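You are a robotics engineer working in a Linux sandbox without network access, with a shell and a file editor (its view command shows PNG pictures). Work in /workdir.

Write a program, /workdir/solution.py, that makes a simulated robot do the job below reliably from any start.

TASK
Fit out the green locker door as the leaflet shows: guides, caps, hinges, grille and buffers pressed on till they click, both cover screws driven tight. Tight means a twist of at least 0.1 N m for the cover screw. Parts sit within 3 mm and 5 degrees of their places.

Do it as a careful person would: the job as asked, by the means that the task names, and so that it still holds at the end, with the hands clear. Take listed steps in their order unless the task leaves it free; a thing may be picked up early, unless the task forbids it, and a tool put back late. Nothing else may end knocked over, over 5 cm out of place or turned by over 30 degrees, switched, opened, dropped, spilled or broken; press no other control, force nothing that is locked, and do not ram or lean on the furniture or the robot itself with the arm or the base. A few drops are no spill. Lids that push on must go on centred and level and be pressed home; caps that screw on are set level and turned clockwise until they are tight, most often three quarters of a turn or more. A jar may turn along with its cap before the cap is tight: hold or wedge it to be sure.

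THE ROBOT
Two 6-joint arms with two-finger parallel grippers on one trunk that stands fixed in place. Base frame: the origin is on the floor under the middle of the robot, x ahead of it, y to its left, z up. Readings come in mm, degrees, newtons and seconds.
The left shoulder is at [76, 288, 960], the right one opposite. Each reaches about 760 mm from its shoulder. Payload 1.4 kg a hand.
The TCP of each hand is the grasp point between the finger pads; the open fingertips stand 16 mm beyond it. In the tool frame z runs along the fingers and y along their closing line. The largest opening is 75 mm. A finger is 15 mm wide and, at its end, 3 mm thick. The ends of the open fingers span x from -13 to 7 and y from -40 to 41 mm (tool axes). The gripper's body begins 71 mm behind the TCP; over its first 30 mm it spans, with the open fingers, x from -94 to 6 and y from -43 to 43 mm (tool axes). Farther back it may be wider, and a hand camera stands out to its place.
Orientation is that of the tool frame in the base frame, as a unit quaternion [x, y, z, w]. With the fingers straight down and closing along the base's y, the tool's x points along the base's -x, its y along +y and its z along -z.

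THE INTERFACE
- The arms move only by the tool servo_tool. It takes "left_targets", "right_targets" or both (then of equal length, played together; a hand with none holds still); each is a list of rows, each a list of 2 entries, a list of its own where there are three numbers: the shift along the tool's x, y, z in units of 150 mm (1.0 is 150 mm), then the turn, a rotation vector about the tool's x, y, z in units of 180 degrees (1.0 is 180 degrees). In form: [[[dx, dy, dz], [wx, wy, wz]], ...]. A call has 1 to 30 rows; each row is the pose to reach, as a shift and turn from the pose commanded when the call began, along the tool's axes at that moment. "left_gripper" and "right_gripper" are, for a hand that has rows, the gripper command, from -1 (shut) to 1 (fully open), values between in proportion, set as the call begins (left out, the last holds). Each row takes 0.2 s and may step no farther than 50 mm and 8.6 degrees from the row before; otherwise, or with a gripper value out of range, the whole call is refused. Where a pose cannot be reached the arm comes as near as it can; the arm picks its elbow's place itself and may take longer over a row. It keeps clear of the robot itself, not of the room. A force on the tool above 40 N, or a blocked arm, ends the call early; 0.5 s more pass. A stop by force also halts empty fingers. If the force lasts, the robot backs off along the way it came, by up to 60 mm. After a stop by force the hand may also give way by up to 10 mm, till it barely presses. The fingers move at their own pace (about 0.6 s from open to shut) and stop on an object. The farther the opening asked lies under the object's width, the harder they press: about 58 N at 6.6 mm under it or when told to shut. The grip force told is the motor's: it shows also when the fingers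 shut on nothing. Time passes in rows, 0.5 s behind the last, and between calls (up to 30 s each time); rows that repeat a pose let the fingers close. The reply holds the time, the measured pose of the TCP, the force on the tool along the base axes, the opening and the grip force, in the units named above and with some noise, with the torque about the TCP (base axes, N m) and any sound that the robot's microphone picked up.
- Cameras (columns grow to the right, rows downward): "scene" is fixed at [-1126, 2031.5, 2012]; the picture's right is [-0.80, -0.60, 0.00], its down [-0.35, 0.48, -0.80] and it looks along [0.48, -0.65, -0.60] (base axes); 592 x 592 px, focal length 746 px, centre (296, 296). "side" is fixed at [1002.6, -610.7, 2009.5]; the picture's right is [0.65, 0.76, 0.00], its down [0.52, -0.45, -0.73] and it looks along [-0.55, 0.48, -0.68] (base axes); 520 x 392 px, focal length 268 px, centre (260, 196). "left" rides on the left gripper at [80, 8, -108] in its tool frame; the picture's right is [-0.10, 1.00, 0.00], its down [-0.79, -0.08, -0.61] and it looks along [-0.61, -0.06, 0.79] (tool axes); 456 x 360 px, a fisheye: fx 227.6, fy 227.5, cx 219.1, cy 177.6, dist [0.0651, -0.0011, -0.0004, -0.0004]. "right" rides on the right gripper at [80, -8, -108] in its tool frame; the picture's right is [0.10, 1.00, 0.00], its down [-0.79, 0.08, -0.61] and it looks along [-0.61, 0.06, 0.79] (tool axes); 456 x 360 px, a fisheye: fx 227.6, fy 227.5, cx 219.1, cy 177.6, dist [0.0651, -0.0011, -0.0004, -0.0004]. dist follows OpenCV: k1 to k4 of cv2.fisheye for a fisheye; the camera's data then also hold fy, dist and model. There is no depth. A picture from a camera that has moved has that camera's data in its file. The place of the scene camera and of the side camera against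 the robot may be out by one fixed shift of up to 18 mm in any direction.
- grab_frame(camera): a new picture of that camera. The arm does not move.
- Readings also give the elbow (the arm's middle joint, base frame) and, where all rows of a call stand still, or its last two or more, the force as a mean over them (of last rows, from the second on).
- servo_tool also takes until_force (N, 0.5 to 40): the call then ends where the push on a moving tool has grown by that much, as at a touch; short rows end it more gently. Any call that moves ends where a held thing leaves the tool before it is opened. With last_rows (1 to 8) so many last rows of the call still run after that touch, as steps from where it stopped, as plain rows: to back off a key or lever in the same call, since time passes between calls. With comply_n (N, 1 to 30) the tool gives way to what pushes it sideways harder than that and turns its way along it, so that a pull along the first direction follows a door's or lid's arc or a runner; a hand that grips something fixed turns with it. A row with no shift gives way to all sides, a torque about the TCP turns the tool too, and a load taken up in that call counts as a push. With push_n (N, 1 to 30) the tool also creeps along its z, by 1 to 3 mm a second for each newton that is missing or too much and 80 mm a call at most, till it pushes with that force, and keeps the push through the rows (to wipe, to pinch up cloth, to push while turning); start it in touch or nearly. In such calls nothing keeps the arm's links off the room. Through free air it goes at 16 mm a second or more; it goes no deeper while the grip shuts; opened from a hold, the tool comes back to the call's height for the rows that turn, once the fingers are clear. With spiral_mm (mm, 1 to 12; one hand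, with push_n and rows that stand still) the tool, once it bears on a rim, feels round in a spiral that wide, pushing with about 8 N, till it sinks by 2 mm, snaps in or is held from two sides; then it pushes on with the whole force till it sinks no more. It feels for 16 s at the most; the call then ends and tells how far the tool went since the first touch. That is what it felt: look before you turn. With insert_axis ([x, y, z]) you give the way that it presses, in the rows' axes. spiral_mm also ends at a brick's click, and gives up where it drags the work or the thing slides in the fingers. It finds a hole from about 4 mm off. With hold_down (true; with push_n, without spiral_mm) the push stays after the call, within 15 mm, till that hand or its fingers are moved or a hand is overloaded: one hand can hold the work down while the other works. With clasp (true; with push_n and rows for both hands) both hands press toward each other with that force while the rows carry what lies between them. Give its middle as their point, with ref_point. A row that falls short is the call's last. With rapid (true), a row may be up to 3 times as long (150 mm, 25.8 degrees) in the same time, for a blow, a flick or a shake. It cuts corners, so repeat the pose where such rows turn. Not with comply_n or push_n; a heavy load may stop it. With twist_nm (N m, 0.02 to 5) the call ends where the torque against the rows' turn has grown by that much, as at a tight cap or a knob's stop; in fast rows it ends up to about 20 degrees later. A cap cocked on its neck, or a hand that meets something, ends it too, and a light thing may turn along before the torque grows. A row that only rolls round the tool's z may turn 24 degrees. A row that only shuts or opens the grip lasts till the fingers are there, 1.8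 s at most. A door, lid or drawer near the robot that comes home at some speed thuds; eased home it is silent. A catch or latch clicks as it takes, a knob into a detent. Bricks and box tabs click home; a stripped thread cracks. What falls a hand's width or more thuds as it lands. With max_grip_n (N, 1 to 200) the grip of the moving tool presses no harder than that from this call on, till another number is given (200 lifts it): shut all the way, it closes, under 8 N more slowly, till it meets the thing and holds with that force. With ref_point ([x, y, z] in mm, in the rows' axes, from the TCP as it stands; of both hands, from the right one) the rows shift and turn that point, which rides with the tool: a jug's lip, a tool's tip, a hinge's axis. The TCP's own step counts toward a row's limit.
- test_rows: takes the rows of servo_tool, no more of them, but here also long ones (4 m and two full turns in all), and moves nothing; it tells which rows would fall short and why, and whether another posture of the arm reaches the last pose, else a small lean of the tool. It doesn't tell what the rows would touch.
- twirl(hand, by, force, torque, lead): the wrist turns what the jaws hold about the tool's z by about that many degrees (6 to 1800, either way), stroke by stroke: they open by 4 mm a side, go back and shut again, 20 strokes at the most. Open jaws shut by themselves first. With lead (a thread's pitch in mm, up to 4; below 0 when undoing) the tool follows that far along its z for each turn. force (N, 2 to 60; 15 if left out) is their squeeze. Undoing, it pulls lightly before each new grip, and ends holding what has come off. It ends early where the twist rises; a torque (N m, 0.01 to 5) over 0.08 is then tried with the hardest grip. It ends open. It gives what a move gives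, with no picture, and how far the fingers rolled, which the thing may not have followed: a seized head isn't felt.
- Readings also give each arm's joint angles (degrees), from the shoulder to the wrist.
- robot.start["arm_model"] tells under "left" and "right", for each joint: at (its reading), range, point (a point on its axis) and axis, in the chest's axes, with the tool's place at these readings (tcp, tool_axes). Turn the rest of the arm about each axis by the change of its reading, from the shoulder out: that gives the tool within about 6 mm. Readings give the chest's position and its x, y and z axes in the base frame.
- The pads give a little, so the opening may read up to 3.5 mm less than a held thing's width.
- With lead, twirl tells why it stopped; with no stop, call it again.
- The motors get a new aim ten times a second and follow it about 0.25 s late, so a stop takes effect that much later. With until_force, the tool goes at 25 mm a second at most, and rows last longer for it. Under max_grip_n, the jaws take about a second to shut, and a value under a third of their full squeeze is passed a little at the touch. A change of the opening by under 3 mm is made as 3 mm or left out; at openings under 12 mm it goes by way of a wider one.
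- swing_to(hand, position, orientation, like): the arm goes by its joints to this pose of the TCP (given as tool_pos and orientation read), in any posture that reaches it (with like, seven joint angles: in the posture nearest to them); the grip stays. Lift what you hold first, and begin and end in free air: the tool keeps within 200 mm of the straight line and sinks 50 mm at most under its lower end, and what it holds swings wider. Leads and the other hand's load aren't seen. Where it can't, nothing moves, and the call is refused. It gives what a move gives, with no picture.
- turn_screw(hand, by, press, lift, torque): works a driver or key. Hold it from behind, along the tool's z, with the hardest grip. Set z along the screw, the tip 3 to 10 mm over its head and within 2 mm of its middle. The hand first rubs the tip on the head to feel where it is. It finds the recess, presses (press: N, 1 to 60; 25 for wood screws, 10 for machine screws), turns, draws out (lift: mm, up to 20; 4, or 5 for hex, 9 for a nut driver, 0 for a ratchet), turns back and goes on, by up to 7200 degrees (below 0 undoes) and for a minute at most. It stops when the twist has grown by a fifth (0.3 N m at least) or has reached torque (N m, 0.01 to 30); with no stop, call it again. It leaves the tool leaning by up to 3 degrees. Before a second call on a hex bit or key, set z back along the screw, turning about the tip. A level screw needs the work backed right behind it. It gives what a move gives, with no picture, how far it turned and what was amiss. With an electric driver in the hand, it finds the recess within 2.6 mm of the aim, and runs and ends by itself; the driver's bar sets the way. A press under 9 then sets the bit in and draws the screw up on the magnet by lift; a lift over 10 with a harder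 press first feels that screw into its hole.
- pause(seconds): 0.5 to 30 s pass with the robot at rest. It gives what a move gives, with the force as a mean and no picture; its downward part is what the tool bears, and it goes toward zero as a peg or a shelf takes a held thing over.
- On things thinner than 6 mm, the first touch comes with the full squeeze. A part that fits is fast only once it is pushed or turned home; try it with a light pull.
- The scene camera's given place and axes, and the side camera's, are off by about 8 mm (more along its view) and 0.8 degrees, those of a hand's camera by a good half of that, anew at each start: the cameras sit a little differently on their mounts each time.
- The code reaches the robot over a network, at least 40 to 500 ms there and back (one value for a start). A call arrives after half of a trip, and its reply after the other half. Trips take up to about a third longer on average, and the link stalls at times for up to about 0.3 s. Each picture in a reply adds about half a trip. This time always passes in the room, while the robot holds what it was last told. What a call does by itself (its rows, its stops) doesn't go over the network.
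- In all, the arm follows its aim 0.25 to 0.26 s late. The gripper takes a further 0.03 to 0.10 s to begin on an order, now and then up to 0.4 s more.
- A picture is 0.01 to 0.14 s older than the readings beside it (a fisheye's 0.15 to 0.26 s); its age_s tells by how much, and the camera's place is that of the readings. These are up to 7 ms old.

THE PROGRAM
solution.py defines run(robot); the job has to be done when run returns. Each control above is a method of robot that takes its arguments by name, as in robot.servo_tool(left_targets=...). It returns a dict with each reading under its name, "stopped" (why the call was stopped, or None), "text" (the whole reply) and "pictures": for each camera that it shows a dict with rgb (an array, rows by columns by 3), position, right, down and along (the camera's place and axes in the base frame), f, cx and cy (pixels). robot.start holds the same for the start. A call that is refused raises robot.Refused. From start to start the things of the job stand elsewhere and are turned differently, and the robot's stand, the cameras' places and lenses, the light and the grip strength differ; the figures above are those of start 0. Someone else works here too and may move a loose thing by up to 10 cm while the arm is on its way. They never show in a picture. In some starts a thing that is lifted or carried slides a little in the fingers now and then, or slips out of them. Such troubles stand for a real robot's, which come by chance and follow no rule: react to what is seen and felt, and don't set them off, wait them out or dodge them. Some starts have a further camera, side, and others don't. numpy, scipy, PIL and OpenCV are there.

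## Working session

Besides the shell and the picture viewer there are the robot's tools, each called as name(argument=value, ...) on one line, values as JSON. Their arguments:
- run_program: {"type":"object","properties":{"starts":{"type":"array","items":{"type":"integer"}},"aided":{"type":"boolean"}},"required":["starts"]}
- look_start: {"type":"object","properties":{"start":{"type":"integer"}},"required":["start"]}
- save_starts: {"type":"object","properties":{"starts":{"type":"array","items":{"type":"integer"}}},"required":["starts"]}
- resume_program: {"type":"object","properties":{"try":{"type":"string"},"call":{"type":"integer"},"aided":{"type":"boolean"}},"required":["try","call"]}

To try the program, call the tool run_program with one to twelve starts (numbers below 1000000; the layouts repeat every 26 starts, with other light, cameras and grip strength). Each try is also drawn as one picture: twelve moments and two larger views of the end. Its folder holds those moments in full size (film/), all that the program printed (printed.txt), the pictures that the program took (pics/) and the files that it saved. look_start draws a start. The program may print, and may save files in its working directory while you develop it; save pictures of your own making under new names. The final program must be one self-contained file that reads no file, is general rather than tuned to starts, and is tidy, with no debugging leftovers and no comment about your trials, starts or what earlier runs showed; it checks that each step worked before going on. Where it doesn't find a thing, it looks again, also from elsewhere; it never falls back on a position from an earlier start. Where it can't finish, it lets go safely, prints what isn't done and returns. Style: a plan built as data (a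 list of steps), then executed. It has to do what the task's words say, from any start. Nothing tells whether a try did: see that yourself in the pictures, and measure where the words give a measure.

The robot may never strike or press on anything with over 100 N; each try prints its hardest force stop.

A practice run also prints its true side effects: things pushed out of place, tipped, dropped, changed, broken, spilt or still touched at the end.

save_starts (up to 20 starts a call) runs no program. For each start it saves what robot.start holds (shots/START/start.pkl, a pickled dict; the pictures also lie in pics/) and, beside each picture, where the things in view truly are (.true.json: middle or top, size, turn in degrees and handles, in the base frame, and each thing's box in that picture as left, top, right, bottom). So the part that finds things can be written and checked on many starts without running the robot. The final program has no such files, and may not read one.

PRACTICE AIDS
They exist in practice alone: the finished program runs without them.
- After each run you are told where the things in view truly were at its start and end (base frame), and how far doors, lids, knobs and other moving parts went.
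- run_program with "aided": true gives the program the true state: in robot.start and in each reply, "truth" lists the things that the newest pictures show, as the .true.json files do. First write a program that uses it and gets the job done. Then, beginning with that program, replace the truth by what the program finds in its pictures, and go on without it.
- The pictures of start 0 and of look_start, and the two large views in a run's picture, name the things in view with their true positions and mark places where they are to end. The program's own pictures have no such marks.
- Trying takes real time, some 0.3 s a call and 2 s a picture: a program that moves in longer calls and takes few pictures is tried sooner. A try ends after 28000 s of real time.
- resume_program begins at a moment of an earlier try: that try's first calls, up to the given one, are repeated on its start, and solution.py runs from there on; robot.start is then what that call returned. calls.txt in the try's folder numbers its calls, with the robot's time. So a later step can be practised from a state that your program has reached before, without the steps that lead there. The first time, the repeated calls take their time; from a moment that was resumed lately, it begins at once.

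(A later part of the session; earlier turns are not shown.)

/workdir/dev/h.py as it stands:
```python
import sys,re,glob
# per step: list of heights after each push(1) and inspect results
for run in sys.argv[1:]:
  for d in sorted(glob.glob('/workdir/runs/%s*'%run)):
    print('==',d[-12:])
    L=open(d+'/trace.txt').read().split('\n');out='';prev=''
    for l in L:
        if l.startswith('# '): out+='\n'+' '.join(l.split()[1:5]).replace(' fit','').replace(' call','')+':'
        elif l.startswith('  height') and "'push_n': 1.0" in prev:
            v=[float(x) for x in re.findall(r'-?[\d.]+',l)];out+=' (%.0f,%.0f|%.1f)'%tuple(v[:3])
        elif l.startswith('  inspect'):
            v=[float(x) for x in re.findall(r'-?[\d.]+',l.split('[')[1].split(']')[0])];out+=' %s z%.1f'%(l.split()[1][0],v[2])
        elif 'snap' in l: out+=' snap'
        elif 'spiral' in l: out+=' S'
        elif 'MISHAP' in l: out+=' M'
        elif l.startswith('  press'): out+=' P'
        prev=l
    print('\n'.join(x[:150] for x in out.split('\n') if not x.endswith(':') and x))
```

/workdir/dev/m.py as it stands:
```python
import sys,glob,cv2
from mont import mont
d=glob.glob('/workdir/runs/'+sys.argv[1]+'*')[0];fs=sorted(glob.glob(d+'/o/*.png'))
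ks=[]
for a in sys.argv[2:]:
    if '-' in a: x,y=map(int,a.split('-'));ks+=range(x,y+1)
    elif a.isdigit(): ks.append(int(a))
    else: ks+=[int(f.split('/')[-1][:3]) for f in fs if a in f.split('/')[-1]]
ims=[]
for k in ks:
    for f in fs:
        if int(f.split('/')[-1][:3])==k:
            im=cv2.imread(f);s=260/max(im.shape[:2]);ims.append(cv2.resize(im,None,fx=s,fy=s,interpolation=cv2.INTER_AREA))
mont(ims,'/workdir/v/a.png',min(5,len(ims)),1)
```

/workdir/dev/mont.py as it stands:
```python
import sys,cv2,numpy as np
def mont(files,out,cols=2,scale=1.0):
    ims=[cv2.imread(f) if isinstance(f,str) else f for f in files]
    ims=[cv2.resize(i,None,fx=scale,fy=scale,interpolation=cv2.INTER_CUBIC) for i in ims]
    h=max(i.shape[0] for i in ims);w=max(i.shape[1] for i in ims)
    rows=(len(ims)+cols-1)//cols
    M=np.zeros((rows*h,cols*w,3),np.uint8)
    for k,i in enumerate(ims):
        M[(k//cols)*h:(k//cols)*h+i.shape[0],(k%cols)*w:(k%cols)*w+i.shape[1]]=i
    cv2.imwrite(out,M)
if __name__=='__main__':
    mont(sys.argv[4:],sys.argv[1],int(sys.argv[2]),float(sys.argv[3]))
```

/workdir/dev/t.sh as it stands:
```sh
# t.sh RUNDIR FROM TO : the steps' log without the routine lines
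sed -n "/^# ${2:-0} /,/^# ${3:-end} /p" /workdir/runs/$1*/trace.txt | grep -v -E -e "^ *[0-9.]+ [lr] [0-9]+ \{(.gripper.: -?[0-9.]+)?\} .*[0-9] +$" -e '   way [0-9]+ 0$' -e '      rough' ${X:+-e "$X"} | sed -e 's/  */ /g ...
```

```bash
cd /workdir; python dev/h.py 032 | cut -c1-130; grep -h '^# end' runs/032*/trace.txt
```

```text
== /032_start78
1 lock case: (0,-1|-0.3) T z-0.1
2 follower: (0,1|-0.7) T z0.7
3 barrel: (0,-2|8.6) (-0,0|-0.7) T z0.5
4 dead bolt: (3,2|2.2) T z0.2
5 rod guide: snap T z-0.0
6 rod guide: (0,2|2.5) T z0.5 snap T z-0.1
7 latch rod: (-0,-0|-1.1) T z-0.0
8 latch rod: (0,-2|-3.0) T z0.1
10 lock cover: (0,-0|2.7) T z-0.1
11 cover screw: M (4,1|2.1) T z-0.4
12 cover screw: (-1,2|2.4) T z0.0
13 drive cover screw: M
15 grille: (2,1|0.8) F z0.2 T z1.8 P snap T z0.1
16 hinge: (4,1|8.3) (0,-2|0.7) T z0.6 P snap T z-0.2
17 hinge: (4,1|4.9) (-1,0|6.7) (1,-0|-1.8) T z0.5 P snap T z-0.1
18 stiffener: (-0,1|0.7) T z-0.1
19 push cap: snap T z0.4
20 push cap: M snap T z0.2
21 buffer: snap T z-0.0
22 buffer: M snap T z0.0
== /032_start79
1 lock case: (-2,-2|-0.1) T z-0.0
2 follower: (-0,-1|0.4) T z0.2
3 barrel: (-1,-2|9.4) (-1,-1|0.1) T z0.1
4 dead bolt: (2,0|2.7) F z0.2 F z0.5 F z1.0 M
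5 rod guide: (1,-9|3.2) snap T z-0.2
6 rod guide: M snap T z-0.1
7 latch rod: M (-0,-0|-1.9) T z0.2
8 latch rod: (-0,-1|-1.1) T z0.2
10 lock cover: (-1,-0|-1.9) T z-0.3
11 cover screw: M (4,1|6.9) (-0,-0|-2.0) T z-0.5
12 cover screw: (1,-2|4.4) (1,-2|-0.2) T z-0.4
15 grille: (3,7|2.6) F z-0.0 F z-0.1 F z0.3 P F z0.3 F z0.6 F z0.1 P T z0.7 P S T z0.9 P S T z0.9 (-0,-3|-0.7) F z0.2 T z1.1 P sna
16 hinge: (4,-1|7.7) (1,-1|1.2) T z0.3 P snap T z-0.0
17 hinge: (4,-2|1.1) F z0.5 T z1.4 P snap T z-0.3
18 stiffener: (0,-1|-0.8) T z0.2
19 push cap: snap T z0.1
20 push cap: snap T z0.2
21 buffer: (-1,0|5.1) (0,-1|5.4) S (-1,-2|4.9) snap T z0.0
22 buffer: M snap T z0.1
== /032_start97
1 lock case: (1,0|-0.1) T z0.1
2 follower: (2,-1|0.2) T z0.8
3 barrel: (1,-2|8.5) (1,-3|8.5) S (-1,-3|0.8) T z0.3
4 dead bolt: (4,2|2.7) F z0.2 T z0.0
5 rod guide: (2,-10|2.4) F z0.9 F z1.1 F z0.1 snap T z-0.1
6 rod guide: M snap T z-0.1
7 latch rod: M (1,-2|8.7) F z0.2 F z1.0 F z2.1 (-0,0|0.7) T z0.5
8 latch rod: (1,3|1.6) T z0.2
10 lock cover: (1,1|2.4) F z0.1 F z1.9 F z2.3 (0,2|2.9) F z0.3 F z1.6 F z1.9 (-0,1|-1.9) T z-0.2
11 cover screw: M (1,1|-0.9) T z-0.5
14 drive cover screw: M (1,-1|-1.4) T z-0.4 M
15 grille: (5,3|-1.5) F z-0.3 F z-0.6 F z-0.1 P F z0.3 F z1.0 F z0.5 P F z-0.3 F z0.1 F z0.3 P S F z0.2 F z0.7 F z-0.1 P S F z0.4 
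16 hinge: M M M M M (5,-0|7.5) (1,2|0.7) F z0.2 F z0.6 T z1.3 P M P snap T z0.4
17 hinge: M (4,-0|-0.9) T z0.9 P snap T z-0.3
18 stiffener: M (-1,4|3.8) T z0.0
19 push cap: snap T z0.5
20 push cap: snap T z0.4
21 buffer: M M M M M (1,-0|9.4) snap T z-0.1
22 buffer: snap M (-1,4|8.0) (-0,2|7.6) S S (3,-3|7.7) (-0,2|8.8) S S (4,-3|7.2) M M (1,-0|9.8) (-1,0|8.2) S (2,3|9.2) (0,0|9.6) S
== /032_start99
1 lock case: (1,-0|-0.4) T z-0.0
2 follower: (3,0|1.0) T z0.3
3 barrel: (1,0|1.6) F z-0.1 F z0.0 F z-0.2 (1,-2|1.2) T z0.1
4 dead bolt: M (0,2|1.9) T z0.1
5 rod guide: (-0,-2|3.9) snap T z-0.3
6 rod guide: (-0,6|3.5) snap T z-0.3
7 latch rod: (1,0|1.1) T z0.2
8 latch rod: M (0,2|4.4) T z0.4
10 lock cover: (1,0|-1.0) T z-0.1
11 cover screw: (5,1|4.2) (1,1|-1.9) T z-0.5
12 cover screw: M M M
14 drive cover screw: M
15 grille: (1,1|-0.7) F z0.3 T z1.0 P snap T z0.1
16 hinge: snap T z-0.1
17 hinge: (2,-0|-3.0) T z0.2 P snap T z-0.2
18 stiffener: (-0,1|-0.4) T z-0.1
19 push cap: snap T z0.6
20 push cap: snap T z0.2
21 buffer: snap T z-0.0
22 buffer: snap T z0.0
# end real 2281 cpu 290
# end real 2933 cpu 446
# end real 6170 cpu 695
# end real 2731 cpu 393
```

```bash
cd /workdir; X='look|eased|^    [a-z ]* \[' W=170 sh dev/t.sh 032_start79 4 5 | head -50
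```

```text
# 4 fit dead bolt call 263 real 537 cpu 155
 fetch 0.8 [38.4 217.3 8.6] l p0 pad3 pitch34 sl0
 recheck True 43/1.17/1.34 [0.1 1.2 -0.1 -0. -0. -0. ] 38/0.88/0.93 21/0.62/0.37 14/0.50/0.26 p17
 deliver 0 [-55. -26. 4.1]
 inhand False 28/0.67/1.53 [1.8 -0.2 0.8 -0.1 -1. -0.4] 28/0.68/1.53 [2. -0.3 0.7 -0.2 -0.8 -0.5] p18
 530.3 l 10 {5.0} [-70.8 -25.7 34.4] F [1.7 -0.9 6.2] g10.9 
 height [1.5 0.2 3. -0. -0.9 -0.2]
 532.5 l 8 {9.0} [-70.7 -25.3 33.5] F [-4.5 3.9 10.7] g10.9 
 height [1.5 0.7 2. 0.1 -0.8 -0.2]
 533.8 l 4 {1.0} [-70.6 -25.5 34.2] F [-1.4 0.8 1.2] g10.9 
 height [1.7 0.4 2.7 0.1 -0.9 -0.2]
 inspect False False 15/0.58/0.41 [0.2 0.3 0.2 -0.5 0.2 -0. ] 23/0.55/0.75 [1.4 0.2 3.2 -0.3 -3.2 -0.7] p19
 inspect False False 28/-0.19/0.69 [-0.2 0.4 0.5 -0.7 0.8 0.1] 35/-0.17/0.81 [-0.3 0.5 3.2 0.2 1.6 0.1] p20
 inspect False False 58/0.18/0.58 [-0.4 0.4 1. -0.3 -0.7 0.2] 90/0.20/0.91 [-0.4 0.5 3.2 0.1 0.1 0. ] p21
 fetch 0.8 [-58.2 -25.5 15.7] l p0 pad3 pitch14 sl0
 recheck False 21/0.94/0.47 [-0.7 0.3 0.8 0.8 2.3 -0.5] 8/0.44/0.07 4/0.27/-0.01 1/0.17/-0.04 p22
 MISHAP the dead bolt does not lie as it did
# FAILED a dead bolt is nowhere to be seen
# 5 fit rod guide call 395 real 775 cpu 250
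```

```bash
cd /workdir; X='look|eased' W=150 sh dev/t.sh 032_start79 4 5 | sed -n 18,32p; cd dev;  python m.py 032_start79 17-22
```

```text
 MISHAP the dead bolt does not lie as it did
 dead bolt [-157. 30. 6.] False 21/0.42/0.67 t87 21/0.42/0.67 t87 13/0.24/0.38 t88 2/0.14/0.17 t91 0/-0.01/0.04 t93 0/0.00/0.00 t89
# FAILED a dead bolt is nowhere to be seen
# 5 fit rod guide call 395 real 775 cpu 250
```

View /workdir/v/a.png

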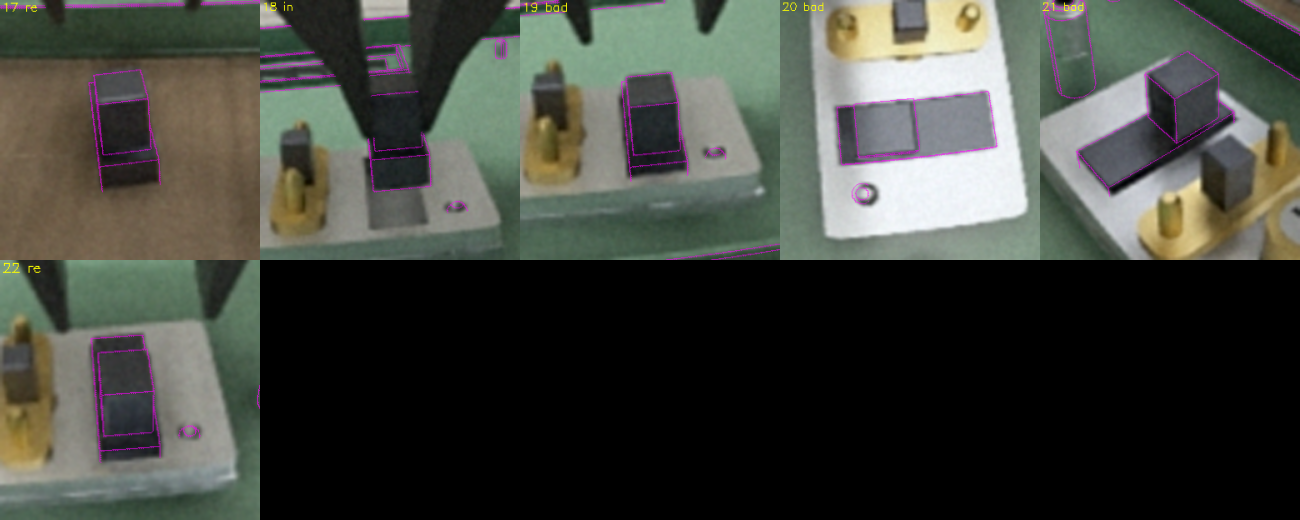

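```bash
cd /workdir; grep -h MISHAP runs/032*/trace.txt runs/027*/trace.txt | sed -e 's/the [a-z]* *[a-z]* \(does\|sits\|slipped\|did\)/X \1/' | cut -c1-60 | sort | uniq -c | sort -rn | head -20;  X='look|eased|^    [a-z ]* \[' W=150 sh dev/t.sh 032_start99 12 13 | awk 'NR<=30'
```

```text
     24   MISHAP X does not lie as it did
     17   MISHAP X sits badly in the fingers
      8   MISHAP X did not find its seat
      5   MISHAP stopped in row 3 (right hand): the held thing left 
      3   MISHAP X did not meet what they were shut on
      2   MISHAP stopped in row 4 (right hand): the held thing left 
      2   MISHAP stopped in row 4 (left hand): the force on the tool
      2   MISHAP stopped in row 15 (right hand): the arm was blocked
      1   MISHAP the hand touched something above the hinge
      1   MISHAP the fingers missed the grille
      1   MISHAP the fingers missed the buffer
      1   MISHAP stopped in row 7 (right hand): the held thing left 
      1   MISHAP stopped in row 7 (right hand): the arm was blocked;
      1   MISHAP stopped in row 6 (right hand): the arm was blocked 
      1   MISHAP stopped in row 5 (right hand): the force on the too
      1   MISHAP stopped in row 5 (left hand): the force on the tool
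      1   MISHAP stopped in row 4 (right hand): the force on the too
      1   MISHAP stopped in row 3 (left hand): the held thing left t
      1   MISHAP stopped in row 3 (left hand): the force on the tool
      1   MISHAP stopped in row 29 (right hand): the arm was blocked

# 12 fit cover screw call 558 real 1100 cpu 215
 fetch inf [-211.8 -200.8 -5.4] r p1 pad3 pitch40 sl0
 rough [(0.4), (0.6), (0.7)]
1119.6 r 13 {gripper: -0.56} [-229.1 -222.4 51.5] F [-1. -0.7 3.9] g16.5 right hand out of reach, approached as far as the arm can: row 9 (row 9: the 
1120.5 r 8 {gripper: -0.56} [-224.4 -223.9 52.6] F [-1. -0.3 3.2] g16.5 right hand out of reach, approached as far as the arm can: row 1 (row 1: the a
 recheck True 20/0.93/1.67 [0.3 -0.1 0. -0. 0. -0. ] 9/0.62/0.65 p59
1122.2 r 9 {} [-224. -223.3 52.3] F [-0.8 0.3 2.7] g16.5 right hand out of reach, approached as far as the arm can: row 1 (row 1: the arm would meet t
1136.8 r 1 {} [-218.9 -200.6 33.6] F [-2.2 1.5 3.1] g16.5 right hand out of reach, approached as far as the arm can: row 1 (row 1: the arm would meet 
1148.2 r 1 {} [-218.2 -201.3 14.5] F [0. 0.8 3. ] g16.5 right hand out of reach, approached as far as the arm can: row 1 (row 1: the arm would meet th
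1149.1 r 1 {} [-218.2 -201.3 14.5] F [-0.3 1.7 3.1] g16.5 right hand out of reach, approached as far as the arm can: row 1 (row 1: the arm would meet 
1155.4 r 4 {1.5} [-218. -201. 6.] F [-7.6 1.4 18.1] g16.5 
1158.2 r 6 {} [-217.1 -203.7 6.2] F [-1.4 -1.3 7.9] g3.5 right hand out of reach, approached as far as the arm can: row 1 (row 1: the arm would meet t
 deliver None None
 any place 3.9
1159.9 r 3 {} [-216.9 -203.8 6.5] F [1.7 -1. -3.2] g3.5 right hand out of reach, approached as far as the arm can: row 1 (row 1: the arm would meet th
 inhand False 0/-1.18/0.14 [-1.5 -0.9 0.7 0.2 -0.7 0.3] 0/-1.27/0.16 [-1. -0.6 -1.3 -1.5 2.3 0.2] p60
1170.4 r 7 {2.0} [-141.1 -343.4 25.6] F [2.6 -0.4 5.1] g3.2 
 fetch 4.2 [-145.1 -345.7 6.6] r p0 pad3 pitch10 sl0
 recheck True 11/0.68/0.74 [-1. -0.5 -0.1 0.6 0.4 -2.6] 10/0.24/0.79 p61
1187.2 r 4 {1.5} [-151.2 -349.9 17.6] F [0.6 -1.3 6.4] g26.2 
 deliver None [-135.7 -336.5 2.7]
 inhand False 9/0.73/0.94 [-1.3 -0.8 0.5 0.2 -0. 0.7] 8/0.60/0.92 [-2.1 -1.5 1.3 1.5 -0.8 0.4] p62
1199.3 r 7 {2.0} [-141.5 -344.6 20.7] F [1.5 -1.9 4.8] g9.5 
 fetch 1.7 [-142.5 -345.4 4.6] r p0 pad3 pitch-24 sl0
 recheck False 3/0.30/0.26 [-0.6 0.1 -0.1 0.3 0.3 2.1] 0/-0.18/-0.00 p63
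 MISHAP the cover screw does not lie as it did
found cover screw [-145. -347. 7.] 70/1.38/1.66 True
 fetch inf [-144.6 -346.5 6.6] r p1 pad2 pitch0 sl0
 rough [(0.3), (0.3), (0.3)]
```

```bash
cd /workdir; grep -h "out of reach" runs/032*/trace.txt runs/027*/trace.txt | sed 's/.*out of reach//' | sed 's/[0-9]\+/N/g' | cut -c1-260 | sort | uniq -c | sort -rn | head -5; grep -c "out of reach" runs/032*/trace.txt runs/027*/trace.txt;  X='look|eased|^    [a-z ]* \[|out of reach|push_n' W=130 sh dev/t.sh 032_start99 12 13 | awk 'NR>18' | head -60; grep -h "held thing left" runs/032*/trace.txt runs/027*/trace.txt | grep -v MISHAP | cut -c1-200 | head -4
```

```text
     29 , approached as far as the arm can: row N (row N: joint N at its end (N is at the shoulder); short by N.N mm and N.N degrees)
     23 , approached as far as the arm can: row N (row N: joint N, N at its end (N is at the shoulder); short by N.N mm and N.N degrees)
     15 , approached as far as the arm can: row N (row N: the arm would meet the robot's body; short by N.N mm and N.N degrees)
      1 , approached as far as the arm can: row N, N, N, N, N (row N: joint N at its end (N is at the shoulder); short by N.N mm and N.N degrees) | the right tool went since the first touch: [N.N, N.N, -N.N]
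      1 , approached as far as the arm can: row N (row N: the arm is stretched; short by N.N mm and N.N degrees)
runs/032_start78/trace.txt:0
runs/032_start79/trace.txt:0
runs/032_start97/trace.txt:56
runs/032_start99/trace.txt:8
runs/027_start4/trace.txt:0
runs/027_start7/trace.txt:0
runs/027_start8/trace.txt:2
runs/027_start9/trace.txt:3
 recheck True 15/1.01/1.15 [0.7 0.1 0. -0. 0. 0. ] p64
 deliver None None
 any place 4.6
 inhand False 12/0.85/1.55 [0.2 0.1 -0.2 0.1 2.7 0.6] 12/0.85/1.58 [0.6 -0.7 -1.6 0.8 3.1 0.2] p65
 fetch inf [-143.2 242.1 6.3] l p1 pad2 pitch0 sl0
 rough [(0.3), (0.3), (0.3)]
 recheck True 20/1.00/1.64 [1.1 -0.6 0. 0. -0. -0. ] p66
 deliver None None
 any place 4.8
 inhand False 9/0.54/1.30 [0. -0.6 0.1 0.7 0.7 -2.3] 9/0.55/1.27 [1.6 0.2 2.1 0.2 4.1 -0.6] p67
 fetch inf [-128.9 304. 6.3] l p1 pad2 pitch0 sl0
 rough [(0.3), (0.3), (0.3)]
 recheck True 21/1.27/1.36 [-0.5 0.7 -0. -0. -0. -0. ] p68
 deliver None None
 any place 4.6
 inhand False 13/0.70/1.77 [0.6 0.4 0.1 -0.5 2.6 -0.5] 13/0.70/1.77 [1.1 0.8 0.9 -0.9 3. 0.2] p69
 fetch inf [-127.1 305.1 6.3] l p1 pad2 pitch0 sl0
 rough [(0.3), (0.3), (0.3)]
 recheck True 19/1.30/1.47 [0.4 1.1 -0. 0. 0. -0. ] p70
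 deliver None None
 any place 4.6
 inhand False 11/0.65/1.56 [-0. -0.2 0.1 -1.2 1.2 -0.8] 12/0.62/1.65 [0.2 -0. 0.6 -0.9 2. -0.6] p71
 fetch inf [-128.2 302.9 6.3] l p1 pad2 pitch0 sl0
 rough [(0.3), (0.3), (0.3)]
 recheck True 24/1.38/1.72 [0.4 0.4 -0. -0. 0. 0. ] p72
 deliver None None
 any place 4.6
 inhand False 11/0.65/1.52 [0.5 0.8 0.1 -1.1 -0.2 -1.4] 11/0.63/1.48 [1.1 1.3 1.5 -1. -0.1 -0.9] p73
 fetch inf [-129.7 303.9 6.3] l p1 pad3 pitch-15 sl0
 rough [(0.3), (0.3), (0.3)]
 recheck True 21/1.12/1.37 [0.5 0.7 0. 0. -0. 0. ] p74
 deliver None None
 any place 4.9
 inhand False 12/0.59/1.65 [0.4 1. -0.3 -0. 0.4 0.6] 12/0.62/1.65 [0. 0.8 -1. -0.2 -0. 0.6] p75
 fetch inf [-126.2 304.3 6.3] l p1 pad2 pitch0 sl0
 rough [(0.3), (0.3), (0.3)]
 recheck True 20/1.26/1.53 [0.2 -0.2 -0. -0. 0. 0. ] p76
 deliver None None
 any place 4.7
 inhand False 12/0.54/1.65 [0. 0.2 -0.3 1.6 0.3 1.5] 12/0.55/1.65 [0.2 0.2 -0.1 1.4 0.2 0.2] p77
 fetch inf [-125.9 303.9 6.3] l p1 pad2 pitch0 sl0
 rough [(0.3), (0.3), (0.3)]
 recheck True 20/0.99/1.29 [-0.3 -0.7 0. -0. 0. -0. ] p78
 deliver None None
 any place 4.9
 inhand False 10/0.72/1.36 [1.3 1.2 -0.4 2.1 1.3 0.1] 11/0.75/1.47 [-0.4 0.2 -2.9 2.3 -0.9 0.5] p79
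 fetch inf [-127.7 302.7 6.3] l p1 pad2 pitch0 sl0
 rough [(0.3), (0.3), (0.3)]
 recheck True 18/1.09/1.05 [0.3 -1.1 -0. 0. 0. -0. ] p80
 deliver None None
 any place 4.9
 inhand False 10/0.44/1.21 [-0.1 0.6 -1.6 -5.1 0.6 0.5] 8/0.44/1.07 [-0.6 -1. -1.7 -3.9 1. 0.4] p81
 fetch 4.2 [-128.7 303.8 6.7] l p0 pad3 pitch6 sl0
 recheck False -2/-1.43/0.32 [-0.7 1. 0. 0.1 0.3 -1. ] p82
 MISHAP the cover screw does not lie as it did
found cover screw [-133. 311. 4.] 78/0.87/1.56 True
 fetch 2.4 [-133. 310.9 4.3] r p0 pad4 pitch44 sl0
 recheck True 15/0.99/1.01 [-0.5 0.7 0. 0. -0.2 -0.9] p83
 deliver 0 [-55. -68. 28.4]
 inhand False 7/0.96/1.04 [0.1 0.7 0.7 0.6 -0.2 -0.6] 7/0.93/0.87 [0.7 2.9 2.6 8.1 -2.4 -1.6] p84
3707.2 r 24 {} [ 92.   20.5 184.9] F [-13.4  -3.6  -0.7] Mz -0.02 gap 0.0 37.7 stopped in row 7 (right hand): the held thing left the tool; the commanded pose is now the measured one 
3169.4 r 12 {} [-158.7   86.4   39.1] F [-0.9 -0.4  1.6] Mz -0.03 gap 0.0 42.3 stopped in row 12 (right hand): the held thing left the tool; the commanded pose is now the measured one 
2243.4 l 6 {} [-160.7   91.1   31.7] F [ 1.2  0.2 -1.1] Mz -0.03 gap 25.8 50.2 stopped in row 3 (left hand): the held thing left the tool; the commanded pose is now the measured one 
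2256.9 r 6 {} [-161.9   17.4   30.7] F [-3.7 -3.7 -0.9] Mz 0.02 gap 25.8 50.9 stopped in row 3 (right hand): the held thing left the tool; the commanded pose is now the measured one 
```

```bash
cd /workdir; grep -n -E "^# [0-9]|force on the tool|blocked" runs/032_start97/trace.txt | grep -v MISHAP | sed -e 's/  */ /g' -e 's/Mz.*stopped//' | cut -c1-170 | sed -n '12,60p'; grep -E "would meet" runs/032_start99/trace.txt | sed 's/.*short by//' | tr '\n' ' '
```

```text
1080:# 11 fit cover screw call 622 real 1196 cpu 208
1166:# 12 fit cover screw call 676 real 1288 cpu 218
1316:# 13 drive cover screw call 759 real 1404 cpu 251
1538:# 14 drive cover screw call 935 real 1926 cpu 256
1911:# 15 fit grille call 1184 real 2507 cpu 292
2116:2944.7 r 7 {} [ 79.4 13.3 -27. ] F [ 0.4 -6.4 5. ]  in row 5 (right hand): the force on the tool passed its limit at 77 N (the readings are from after the 
2118:2946.5 r 12 {} [77. 12.6 -9.1] F [-8.2 -1.9 -3.8]  in row 5 (right hand): the force on the tool passed its limit at 40 N (the readings are from after the 
2119:2949.5 r 7 {} [78.4 12.9 52. ] F [0.8 0.3 3. ]  in row 7 (right hand): the arm was blocked; the commanded pose is now the measured one 
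2121:2951.3 r 2 {} [83.5 14.3 61.2] F [-0.1 -0.8 2.2]  in row 2 (right hand): the arm was blocked; the commanded pose is now the measured one 
2143:2981.8 r 6 {'push_n': 5.0} [74.4 -0.3 39.3] F [-1.3 -0.1 0.6]  in row 6 (right hand): the arm was blocked (hand on something outside); the commanded pose is now the 
2227:3116.3 r 2 {} [61.6 6.1 33.8] F [-2.7 -2.1 -1.9]  in row 2 (right hand): the arm was blocked; the commanded pose is now the measured one 
2260:3171.0 r 11 {} [46.7 7.7 93.9] F [-6.3 -1.1 -2.9]  in row 11 (right hand): the arm was blocked; the commanded pose is now the measured one 
2301:3240.6 r 29 {'gripper': 1.0} [ 29.6 -166.3 138.8] F [-0.9 -0.4 0.1]  in row 29 (right hand): the arm was blocked; the commanded pose is now the measured one 
2332:3292.5 r 27 {'gripper': 1.0} [ 29. -165.2 135. ] F [-0.3 -0.6 1.3]  in row 27 (right hand): the arm was blocked; the commanded pose is now the measured one 
2403:3383.6 r 2 {} [37.8 11.2 36.8] F [7.8 0.4 2.9]  in row 2 (right hand): the force on the tool passed its limit at 40 N (the readings are from after the 
2508:3542.2 r 19 {} [-121.9 -475.3 0.8] F [-0.5 -0.6 -3. ]  in row 18 (right hand): the force on the tool passed its limit at 44 N (the readings are from after th right h
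2557:3614.0 r 19 {} [ -71.9 -390.2 49.5] F [-7.2 4.1 -5.5]  in row 15 (right hand): the arm was blocked (hand on something outside); the commanded pose is now the right h
2591:3643.5 r 15 {} [-389.1 -375.6 232.4] F [-1.2 0.6 -1.9]  in row 15 (right hand): the arm was blocked; the commanded pose is now the measured one 
2705:# 16 fit hinge call 1681 real 3441 cpu 481
3003:4159.3 l 8 {'push_n': 30.0} [ 73.5 103.9 18.9] F [-7.7 5.4 10.6]  in row 5 (left hand): the force on the tool passed its limit at 42 N (the readings are from after t
3029:# 17 fit hinge call 1889 real 3773 cpu 506
3149:# 18 fit stiffener call 1961 real 3898 cpu 533
3227:# 19 fit push cap call 2001 real 3985 cpu 561
3301:# 20 fit push cap call 2052 real 4064 cpu 570
3346:# 21 fit buffer call 2082 real 4109 cpu 572
3409:4721.1 l 8 {'push_n': 30.0} [-98.7 104.1 22.3] F [-7.4 -0.3 5.9]  in row 3 (left hand): the force on the tool passed its limit at 46 N (the readings are from after t
3433:4745.5 l 8 {'push_n': 30.0} [-96.6 104.4 20.4] F [-5.9 -0.6 6.1]  in row 4 (left hand): the force on the tool passed its limit at 43 N (the readings are from after t
3456:4769.3 l 8 {'push_n': 30.0} [-93.8 103.9 17.8] F [-7.8 0.5 6.9]  in row 4 (left hand): the force on the tool passed its limit at 42 N (the readings are from after th
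3601:# 22 fit buffer call 2247 real 4449 cpu 604
3667:5055.0 r 8 {'push_n': 20.0} [ -97.5 -104.5 20.6] F [-12. -1.3 11.5]  in row 4 (right hand): the force on the tool passed its limit at 47 N (the readings are from aft
4395:5998.7 r 10 {'push_n': 8.0, 'spiral_mm': 8} [-67.8 -95.1 31.1] F [ 0.5 0.6 -1.7]  in row 10 (right hand): the force on the tool passed its limit at 99 N (the reading
 5.0 mm and 1.0 degrees)  4.0 mm and 2.0 degrees)  4.0 mm and 1.0 degrees)  4.0 mm and 0.0 degrees)  4.0 mm and 0.0 degrees)  5.0 mm and 0.0 degrees)  3.0 mm and 0.0 degrees)  11.0 mm and 0.0 degrees) 
```

```bash
cd /workdir; X='look|eased|out of reach' W=150 sh dev/t.sh 032_start97 11 13 | head -50; grep -E "^found" runs/032_start97/trace.txt | head -22 | tail -8
```

```text
# 11 fit cover screw call 622 real 1196 cpu 208
 fetch 2.7 [-142.3 -187.5 4.3] r p0 pad4 pitch44 sl0
 recheck True 9/0.57/0.59 [0.2 0. -0. -0. -0. -0.2] 5/0.63/0.29 p75
1326.6 r 4 {1.5} [-150.7 -188.7 15. ] F [-4.7 -0.9 6. ] g26.8 
 deliver 0 [-55. 68. 28.4]
 inhand False 7/1.06/0.76 [-0.4 0.2 -0.5 0.1 0.1 0.1] 7/1.05/0.87 [-0.9 0.4 -2. 1.2 1.9 0.2] p76
 MISHAP the cover screw sits badly in the fingers
 deliver None None
 any place 2.2
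 inhand False 4/0.67/0.35 [0.4 0.2 0. 0.4 -0.5 -0. ] 4/0.73/0.58 [2.8 2.9 2.5 8.1 -8.1 -0. ] p77
1360.2 r 7 {2.0} [-146.9 236.6 15. ] F [-3.2 -3.7 3.8] g9.4 
 fetch 1.7 [-140.4 242.8 4.6] l p0 pad3 pitch-24 sl0
 recheck True 17/0.65/1.22 [1.7 1.6 -0. 0.1 0.1 0.5] 11/0.29/0.99 p78
1391.1 l 4 {1.5} [-145.4 238.5 18. ] F [-3.2 1.9 6.2] g25.8 
 deliver 0 [-55. 68. 28.4]
 inhand False 5/0.01/0.78 [0.4 -0.1 -0.1 -0.1 -1.2 -0.1] 5/-0.02/0.77 [-0.3 0.1 -0.5 0.2 1.3 -0. ] p79
1415.5 l 10 {3.0} [-65.8 68.7 50.4] F [-4. 2. 5.6] g9.3 
 height [1.4 0.7 -0.6 0.1 -1.5 -0.3]
1417.2 l 4 {1.0} [-65.9 68.7 50. ] F [-8. 3.6 5.4] g9.3 
 height [1.4 0.7 -0.9 0.1 -1.5 -0.3]
 inspect True False 16/0.76/1.25 [-0.3 0.1 -0.5 -0.2 -0.4 0. ] 14/0.41/1.28 [3.1 0.1 0.5 -0.5 4.9 0. ] p80
# 12 fit cover screw call 676 real 1288 cpu 218
 cover screw [159. -23. 7.] False 14/0.23/0.57 t91 14/0.23/0.57 t91 12/0.12/0.54 t93 7/0.16/0.29 t89
 cover screw [159. -44. 5.] False 9/0.18/0.39 t80 9/0.18/0.39 t80 8/0.15/0.35 t79 8/0.24/0.29 t95
# FAILED a cover screw is nowhere to be seen
# 13 drive cover screw call 759 real 1404 cpu 251found latch rod [  3. 394.  14.] 433/1.63/2.04 True
found dead bolt [ 70. 285.   9.] 137/0.97/1.63 True
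found follower [-216.  300.   -0.] 118/0.41/1.91 True
found screwdriver [ -47. -402.   16.] 293/0.66/1.21 False
found cover screw [-142. -187.    4.] 69/0.68/1.15 True
found latch rod [-136.  283.    2.] 792/1.62/1.91 True
found cover screw [-206. -199.   -7.] 51/0.39/1.12 True
found cover screw [-211. -187.   -5.] 54/0.99/1.20 True
```

```bash
cd /workdir; grep -n -E "^found cover screw|^# surveyed|^    cover screw|^found latch" runs/032_start97/trace.txt | cut -c1-140 | head -20; grep -n "rough cover screw" runs/032_start97/trace.txt | awk -F: '$1<1316' | cut -c1-70 | sed 's/  */ /g' | sed 's/rough cover screw//' | tr '\n' ' '
```

```text
136:found latch rod [  3. 344.  14.] 380/1.55/2.04 True
139:found latch rod [  3. 394.  14.] 433/1.63/2.04 True
149:    cover screw [-142. -187.    4.] True 46/0.53/1.18 t79 45/0.47/1.20 t77 45/0.43/1.19 t75 31/0.29/0.87 t98
151:    cover screw [-207. -200.   -8.] True 25/0.39/0.89 t77 25/0.44/0.86 t86 19/0.60/0.87 t133 16/0.34/0.58 t102
156:    cover screw [-175. -442.   -7.] True 7/0.13/0.37 t79 8/0.13/0.44 t109 8/0.14/0.46 t78 8/0.13/0.44 t136
165:    cover screw [-142. -187.    4.] True 69/0.68/1.15 t79 69/0.57/1.19 t74 46/0.34/0.94 t105 46/0.46/0.80 t125
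166:found cover screw [-142. -187.    4.] 69/0.68/1.15 True
172:# surveyed 20 real 266 cpu 106
713:found latch rod [-136.  283.    2.] 792/1.62/1.91 True
1227:    cover screw [159. -23.   7.] False 14/0.23/0.57 t91 14/0.23/0.57 t91 12/0.12/0.54 t93 7/0.16/0.29 t89
1230:    cover screw [159. -44.   5.] False 9/0.18/0.39 t80 9/0.18/0.39 t80 8/0.15/0.35 t79 8/0.24/0.29 t95
1594:    cover screw [-208. -202.   -6.] True 13/0.07/0.92 t96 12/0.28/0.99 t135 12/0.34/0.76 t73 8/0.09/1.10 t42
1609:    cover screw [-206. -199.   -7.] True 51/0.39/1.12 t79 51/0.36/1.15 t77 39/0.26/1.05 t115 37/0.27/0.89 t108
1610:found cover screw [-206. -199.   -7.] 51/0.39/1.12 True
1649:    cover screw [-211. -187.   -5.] True 54/0.99/1.20 t179 61/0.95/1.45 t177 50/0.81/1.26 t157 34/0.46/0.82 t2
1651:    cover screw [-204. -249.    7.] False 20/0.76/1.03 t80 20/0.76/1.03 t80 17/0.49/0.83 t110 17/0.73/0.94 t96
1653:    cover screw [-189. -256.    5.] True 7/0.62/0.80 t79 7/0.64/0.84 t88 7/0.72/0.79 t97 5/0.56/0.66 t71
1655:    cover screw [-174. -256.    5.] True 5/0.26/0.56 t79 4/0.21/0.56 t75 4/0.73/0.39 t80 3/0.30/0.42 t111
1657:    cover screw [-167. -224.   12.] False 16/1.09/0.84 t12 16/1.09/0.84 t12 16/0.82/0.53 t71 7/0.34/0.38 t169
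1659:found cover screw [-211. -187.   -5.] 54/0.99/1.20 True
148:  [-144 -187 0] 0.28 150:  [-204 -205 0] 0.25 152:  [306 308 0] 0.22 153:  [156 269 0] 0.15 154:  [327 308 0] 0.27 155:  [-174 -454 0] 0.18 164:  [-142.3 -187. 0. ] 0.30 167:  [153 71 0] 0.08 168:  [153 149 0] 0.10 169:  [156 251 0] 0.15 170:  [156 287 0] 0.15 171:  [153 53 0] 0.08 1225:  [156 272 0] 0.51 1226:  [135 -22 0] 0.16 1228:  [156 251 0] 0.40 1229:  [135 -52 0] 0.35 1231:  [132 -79 0] 0.30 1232:  [156 212 0] 0.31 1233:  [159 290 0] 0.56 1234:  [132 -4 0] 0.15 1235:  [132 23 0] 0.12 1236:  [150 -76 0] 0.33 1243:  [158.7 -23.4 0. ] 0.13 1303:  [150 -61 0] 0.20 1304:  [150 -7 0] 0.15 1305:  [150 -82 0] 0.19 1306:  [150 -40 0] 0.13 1307:  [150 11 0] 0.14 1308:  [156 281 0] 0.47 1309:  [153 38 0] 0.12 1310:  [135 263 0] 0.40 1311:  [135 -28 0] 0.15 1312:  [156 242 0] 0.35 
```

```bash
cd /workdir; sed -n '1911,2125p' runs/032_start97/trace.txt | grep -v -E "look|way|pic|height|inspect" | sed -e 's/  */ /g' -e 's/\[ /[/g' -e "s/'//g" -e 's/ Mz [-0-9.]* gap \([0-9.]*\) [0-9.]*/ g\1/' -e 's/right hand out of reach, approached as far as the arm can://' -e 's/(1 is at the shoulder)//' | awk '/ r 1 \{\}/ && !/short/ {next} /gripper/ && !/short/ {next} {print substr($0,1,170)}' | head -60
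```

```text
# 15 fit grille call 1184 real 2507 cpu 292
 fetch 2.4 [-51.9 -226.7 7.4] r p0 pad3 pitch-10 sl0
 recheck True 370/1.38/2.22 [-0.1 0.2 0.1 0. 0. -0. ] 190/1.26/1.62
2628.2 r 6 {} [-48.5 -229.5 34.7] F [-13. 2.7 1.7] g52.0 
 eased [0.4 0.5 -0.1 0. -0.2 0.3] 
2640.2 r 6 {} [-46.5 -228.4 59. ] F [-4.2 0.6 0.6] g34.9 
 deliver 5 [76. 0. 8.9]
2645.0 r 19 {} [64.9 -0.3 52.2] F [-14.2 -4.5 0.5] g34.9 
2646.7 r 4 {} [65.6 -2.8 47.6] F [0.2 0.4 2. ] g34.9 
 inhand False 300/0.94/1.66 [1. 0.8 0.7 1.8 -3.6 0.7] 342/0.93/1.97 [0.2 1.4 2.3 1.3 -3.2 0.4]
2652.4 r 2 {} [65.4 -3.5 38.9] F [14.2 3.2 -2.5] g34.9 
 eased [-0.4 0.2 0.1 1.9 -4.2 -0.2] 
2660.7 r 10 {push_n: 5.0} [70.4 0.2 30.8] F [-4.2 -1.9 7.1] g34.9 
2662.3 r 4 {push_n: 1.0} [70.7 0.3 31.1] F [8.9 2.8 4.9] g34.9 
2666.7 r 9 {} [58.9 0. 53.6] F [8.4 1.9 -3.7] g51.9 
2690.2 r 6 {} [67.5 -0.3 47.6] F [-0.8 0. 3.6] g26.4 
 eased [0.5 -0.2 -0.6 -0.1 0. 0.1] 
 press [-2.2 -0.3 -2.4 0.3 9.6 1. ]
2698.2 r 8 {push_n: 4.0} [73.8 0.6 36.8] F [0.1 0. 7.6] g26.6 
2700.4 r 7 {push_n: 5.0} [74.6 0.4 35.7] F [2.8 3.6 9.3] g26.4 
2702.7 r 7 {push_n: 5.0} [74.4 0.3 35.8] F [0.1 0.9 8.1] g26.4 
2705.1 r 7 {push_n: 5.0} [73.9 0.2 35.2] F [4.5 3.1 8.4] g26.4 
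2707.5 r 8 {push_n: 25.0} [89.6 4.5 33.8] F [-4.3 -2.2 12.5] g26.4 
2710.0 r 8 {push_n: 30.0} [87.1 6.4 22.4] F [-4.4 -2.5 30.1] g26.4 
2711.8 r 5 {push_n: 1.0} [86.9 6.3 36.6] F [1.9 1. 5. ] g26.4 
2714.5 r 9 {} [68.2 -1.2 42.2] F [-1.8 -1. -4.2] g26.4 
2745.1 r 7 {} [72.1 -2. 44.5] F [2.5 1.6 -1.9] g25.9 
 eased [1. 0.4 0.5 0.3 0.1 -0.1] 
 press [-4.2 0.4 -2.6 0.3 10.2 0.4]
2754.1 r 8 {push_n: 4.0} [75.9 0.7 37.3] F [-10.8 -3.3 7.3] g25.9 
2756.6 r 8 {push_n: 5.0} [75. 0.9 35.7] F [3.8 2.4 9.4] g25.9 
2758.8 r 7 {push_n: 5.0} [74.7 1.6 35.5] F [4.3 3. 7.6] g25.9 
2761.2 r 7 {push_n: 5.0} [73.8 2.4 35.3] F [4.5 1.9 8.3] g25.9 
2763.1 r 5 {push_n: 1.0} [74.1 2.6 36.3] F [3.9 0.8 4.7] g25.9 
2765.8 r 9 {} [63. 1. 46.1] F [-0.1 0.1 -4. ] g25.9 
2795.6 r 6 {} [70. -1.6 50.4] F [-5. -2. 2.1] g26.6 
 eased [2.3 1.5 2.3 0.2 -0.8 -0.2] 
 press [-3.6 -0. -4. -0.3 10.5 -0.2]
2808.2 r 8 {push_n: 4.0} [73.2 0.7 35.7] F [-11. -4.8 8.3] g26.6 
2810.5 r 7 {push_n: 5.0} [72.9 0.7 35.4] F [4.8 2.2 7.7] g26.6 
2812.8 r 7 {push_n: 5.0} [72.1 1.9 34.8] F [-5.5 -2.3 7.5] g26.6 
2815.2 r 7 {push_n: 5.0} [71.9 2.1 34.5] F [4.6 3.3 8.1] g26.6 
2832.4 r 10 {push_n: 8.0, spiral_mm: 3} [70.9 0.7 33.3] F [5.7 3.7 9.4] g26.4 the right tool went since the first touch: [-0.2, -0.2, 0.0]
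2834.3 r 5 {push_n: 1.0} [70.7 0.8 34.7] F [6.7 4. 4.5] g26.4 
2837.1 r 9 {} [51.9 -7.2 38.3] F [-0.2 1.4 -3.1] g26.6 
2839.8 r 3 {} [52.5 -7.6 53.2] F [-0.6 -0.2 -4.5] g26.6 
2868.7 r 7 {} [64.1 -4.4 43.8] F [5.3 0.9 -4. ] g26.2 
2871.1 r 2 {} [67.9 0.9 42.6] F [-11. -5.8 1.9] g26.2 
 eased [-0.2 -0. 0.2 -0.1 0.2 -0.3] 
 press [-1.5 0.4 -3.2 0.2 9.7 0.2]
2876.9 r 8 {push_n: 4.0} [70.3 -0.5 36.5] F [-12.1 -4.1 7.3] g26.2 
2878.6 r 4 {push_n: 5.0} [71.1 -0.4 36.1] F [1.9 0.7 6.3] g26.2 
2880.7 r 6 {push_n: 5.0} [71.2 -0.7 35.4] F [3.1 1.9 7.9] g26.2 
2882.8 r 6 {push_n: 5.0} [70.6 0.2 35.2] F [4.4 1.5 8.1] g26.2 
2900.2 r 10 {push_n: 8.0, spiral_mm: 3} [69.3 0.1 33.7] F [7.6 3.7 10.4] g26.6 the right tool went since the first touch: [-0.1, 0.2, 0.5]
2902.6 r 8 {push_n: 25.0} [68.9 -0. 30.3] F [-1.2 0. 26.2] g26.6 
2905.1 r 8 {push_n: 30.0} [67.4 -0.7 24.9] F [-5.6 -1.4 30.5] g26.6 
2907.0 r 5 {push_n: 1.0} [65. -1.5 35.4] F [0. -0.1 2.6] g26.2 
2909.7 r 9 {} [49.1 -8.6 44.1] F [0. 0.2 -3.7] g26.2 
 fetch inf [80. 0.5 11.2] 
```

```bash
cd /workdir; sed -n '2096,2122p' runs/032_start97/trace.txt | grep -v -E "way|pic|height|inspect" | sed -e 's/  */ /g' -e 's/\[ /[/g' -e "s/'//g" -e 's/ Mz [-0-9.]* gap \([0-9.]*\) [0-9.]*/ g\1/' -e 's/right hand out of reach, approached as far as the arm can://' -e 's/(1 is at the shoulder)//' | cut -c1-200; sed -n '1911,2122p' runs/032_start97/trace.txt | grep pic | tr '\n' ' ' | sed 's/ *pic//g' | cut -c1-300; sed -n 1,3p runs/032_start97/calls.txt | cut -c1-200
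```

```text
2912.0 r 1 {} [49.5 -9.5 51.3] F [1.2 0.8 -3.8] g26.2 
2917.2 r 21 {gripper: 1.0} [76.6 1.3 72.5] F [-14.6 -4.6 0.2] g75.0 
 look [-1.1 0.1 -0.2 0. -0.1 0.2] ok 0.49
2924.4 r 24 {gripper: 1.0} [40.8 -89.3 128.4] F [-5.1 0.1 -1.9] g75.0 
2928.0 r 14 {gripper: 1.0} [38.7 -130.8 93.1] F [-13.6 0.9 0.9] g75.0 
 look [-2.2 0.3 -0. 0. 0.2 -0. ] ok 0.78
 fetch inf [80. 0.5 11.2] 
 rough [np.float64(3.5), np.float64(4.1), np.float64(4.7)]
2936.8 r 24 {gripper: 0.49} [50.5 -42.8 90.2] F [-2.9 -1. 0. ] g55.9 
2940.4 r 14 {gripper: 0.49} [79. -12.5 62.6] F [-12.9 -4.7 0.5] g55.9 
 look [-3.2 2.8 -1.2 -0.1 -0. 0.3] ok 0.52
 recheck True 71/0.21/0.67 [-0.9 1.1 0.9 -0.2 3.6 -0.5] 54/0.23/0.68
2944.7 r 7 {} [79.4 13.3 -27. ] F [0.4 -6.4 5. ] g55.9 stopped in row 5 (right hand): the force on the tool passed its limit at 77 N (the readings are from after the 
 MISHAP stopped in row 5 (right hand): the force on the tool passed its limit at 77 N (the readings are from after the stop); the commanded pose is now the measured one
2946.5 r 12 {} [77. 12.6 -9.1] F [-8.2 -1.9 -3.8] g55.9 stopped in row 5 (right hand): the force on the tool passed its limit at 40 N (the readings are from after the 
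2949.5 r 7 {} [78.4 12.9 52. ] F [0.8 0.3 3. ] g55.9 stopped in row 7 (right hand): the arm was blocked; the commanded pose is now the measured one 
 MISHAP stopped in row 7 (right hand): the arm was blocked; the commanded pose is now the measured one
2951.3 r 2 {} [83.5 14.3 61.2] F [-0.1 -0.8 2.2] g55.9 stopped in row 2 (right hand): the arm was blocked; the commanded pose is now the measured one 
 95 call 1187 96 call 1200 97 call 1214 98 call 1216 99 call 1218 100 call 1235 101 call 1238 102 call 1241 103 call 1258 104 call 1261 105 call 1264 106 call 1285 107 call 1288 108 call 1291 109 call 1310 110 call 1313 111 call 1316 112 call 1319 
1 1.6 s servo_tool
2 5.8 s servo_tool
3 6.2 s grab_frame
```

```bash
cd /workdir/dev; python m.py 032_start97 96-105; cat > ../solution.py <<'EOF'
def run(robot):
    r=robot.start
    print({k:v for k,v in r.items() if k.startswith('right_') })
EOF
grep -n " 2944\.\| 2940\.\| 2946\." ../runs/032_start97/calls.txt
```

```text
1318:1318 2940.4 s servo_tool
1319:1319 2940.8 s grab_frame
1320:1320 2944.7 s servo_tool
1321:1321 2946.5 s servo_tool
```

View /workdir/v/a.png

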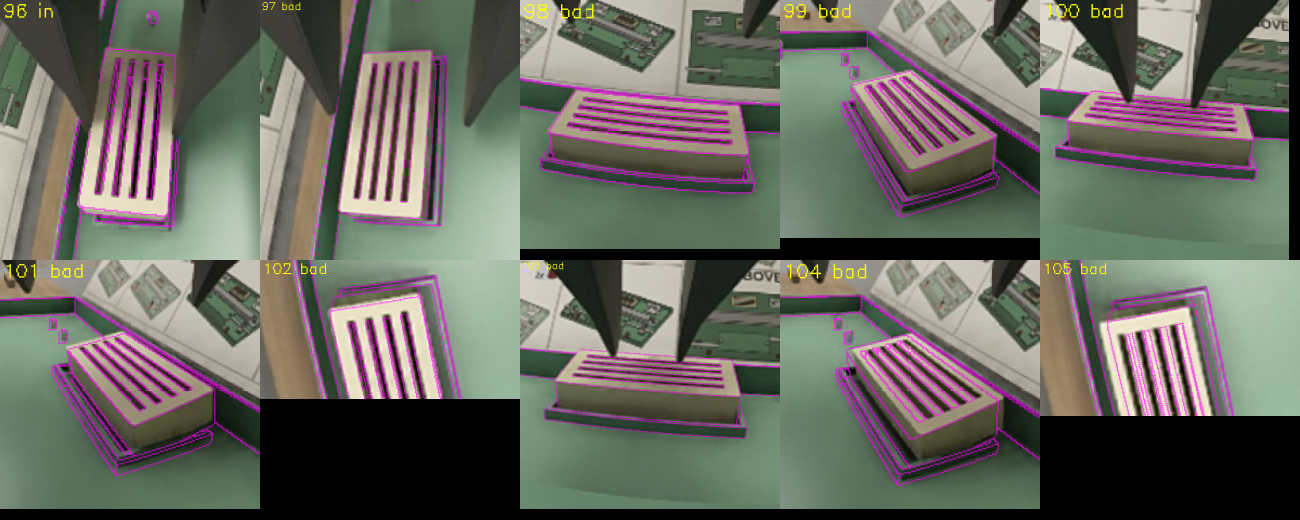

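resume_program(try="032_start97", call=1320)

```text
start 97: the program ran to its end; ended at 2945 s after 0 calls; force stops 1, the hardest at 77 N; side effects: none; picture: runs/033_start97/film.png
truly, at the start (base frame, mm): lock case middle [450.0, 149.0, 757.0], turned 177.0 degrees; latch follower middle [369.0, 230.0, 754.0], turned 154.0 degrees; profile barrel middle [597.0, 184.0, 765.0], turned -74.0 degrees; dead bolt middle [652.0, 215.0, 764.0], turned 102.0 degrees; flat latch rod middle [590.0, 275.0, 766.0], turned 0.0 degrees; flat latch rod middle [590.0, 325.0, 766.0], turned 0.0 degrees; green lock cover middle [439.0, -473.0, 768.0], turned 94.0 degrees; door stiffener middle [423.0, -70.0, 760.0], turned -90.0 degrees; rod guide middle [367.0, 78.0, 748.0], turned 136.0 degrees; push cap middle [605.0, -281.0, 761.0], turned 80.0 degrees; clip-on hinge middle [392.0, -303.0, 765.0], turned 7.0 degrees; cover screw middle [445.0, -258.0, 756.0], turned 58.0 degrees; rod guide middle [442.0, 301.0, 760.0], turned 130.0 degrees; push cap middle [643.0, -308.0, 761.0], turned -146.0 degrees; clip-on hinge middle [532.0, -386.0, 765.0], turned 33.0 degrees; cover screw middle [379.0, -273.0, 744.0], turned -177.0 degrees
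truly, at the end (base frame, mm): lock case middle [531.0, -69.0, 760.0], turned -90.0 degrees; latch follower middle [531.0, -69.0, 769.0], turned 90.0 degrees; flat latch rod middle [547.0, -154.0, 771.0], turned -90.0 degrees; flat latch rod middle [516.0, 16.0, 771.0], turned 90.0 degrees; green lock cover middle [531.0, -70.0, 772.0], turned 91.0 degrees; door stiffener middle [424.0, -70.0, 760.0], turned -90.0 degrees; rod guide middle [546.0, -204.0, 768.0], turned -90.0 degrees; push cap middle [606.0, -281.0, 761.0], turned 80.0 degrees; clip-on hinge middle [394.0, -310.0, 765.0], turned 7.0 degrees; cover screw middle [531.0, -1.0, 783.0], turned 159.0 degrees; rod guide middle [516.0, 66.0, 768.0], turned 90.0 degrees; push cap middle [644.0, -308.0, 761.0], turned -146.0 degrees; clip-on hinge middle [533.0, -386.0, 765.0], turned 33.0 degrees; cover screw middle [531.0, -137.0, 783.0], turned 21.0 degrees; vent grille middle [676.0, -67.0, 768.0], turned 90.0 degrees; green locker door middle [586.0, -69.0, 769.0], turned -90.0 degrees
{'right_tool_pos': [670.5, -55.4, 741.4], 'right_orientation': [-0.503, 0.74, 0.231, 0.383], 'right_contact_force': [1.1, -5.8, 4.8], 'right_ft_torque': [-0.02, 0.11, -0.03], 'right_finger_gap': 55.9, 'right_grip_force': 0.0, 'right_joint angles': [14.8, 93.1, 0.0, 13.5, 33.2, 51.9, -39.2], 'right_elbow': [334.1, -228.1, 946.3]}
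```

```bash
cd /workdir; ls runs/033_start97 runs/033_start97/film | head -30; sed -n '1310,1322p' runs/032_start97/calls.txt; python -c "
from PIL import Image
im=Image.open('runs/033_start97/film.png');print(im.size)"
```

```text
runs/033_start97:
calls.txt
film
film.png
printed.txt
solution.py

runs/033_start97/film:
00_0s.png
01_52s.png
02_137s.png
03_262s.png
04_420s.png
05_670s.png
06_1019s.png
07_1267s.png
08_1565s.png
09_1932s.png
10_2645s.png
11_2945s.png
1310 2910.1 s grab_frame
1311 2912.0 s servo_tool
1312 2917.2 s servo_tool
1313 2917.5 s grab_frame
1314 2924.4 s servo_tool
1315 2928.0 s servo_tool
1316 2928.4 s grab_frame
1317 2936.8 s servo_tool
1318 2940.4 s servo_tool
1319 2940.8 s grab_frame
1320 2944.7 s servo_tool
1321 2946.5 s servo_tool
1322 2949.5 s servo_tool
(1280, 1000)
```

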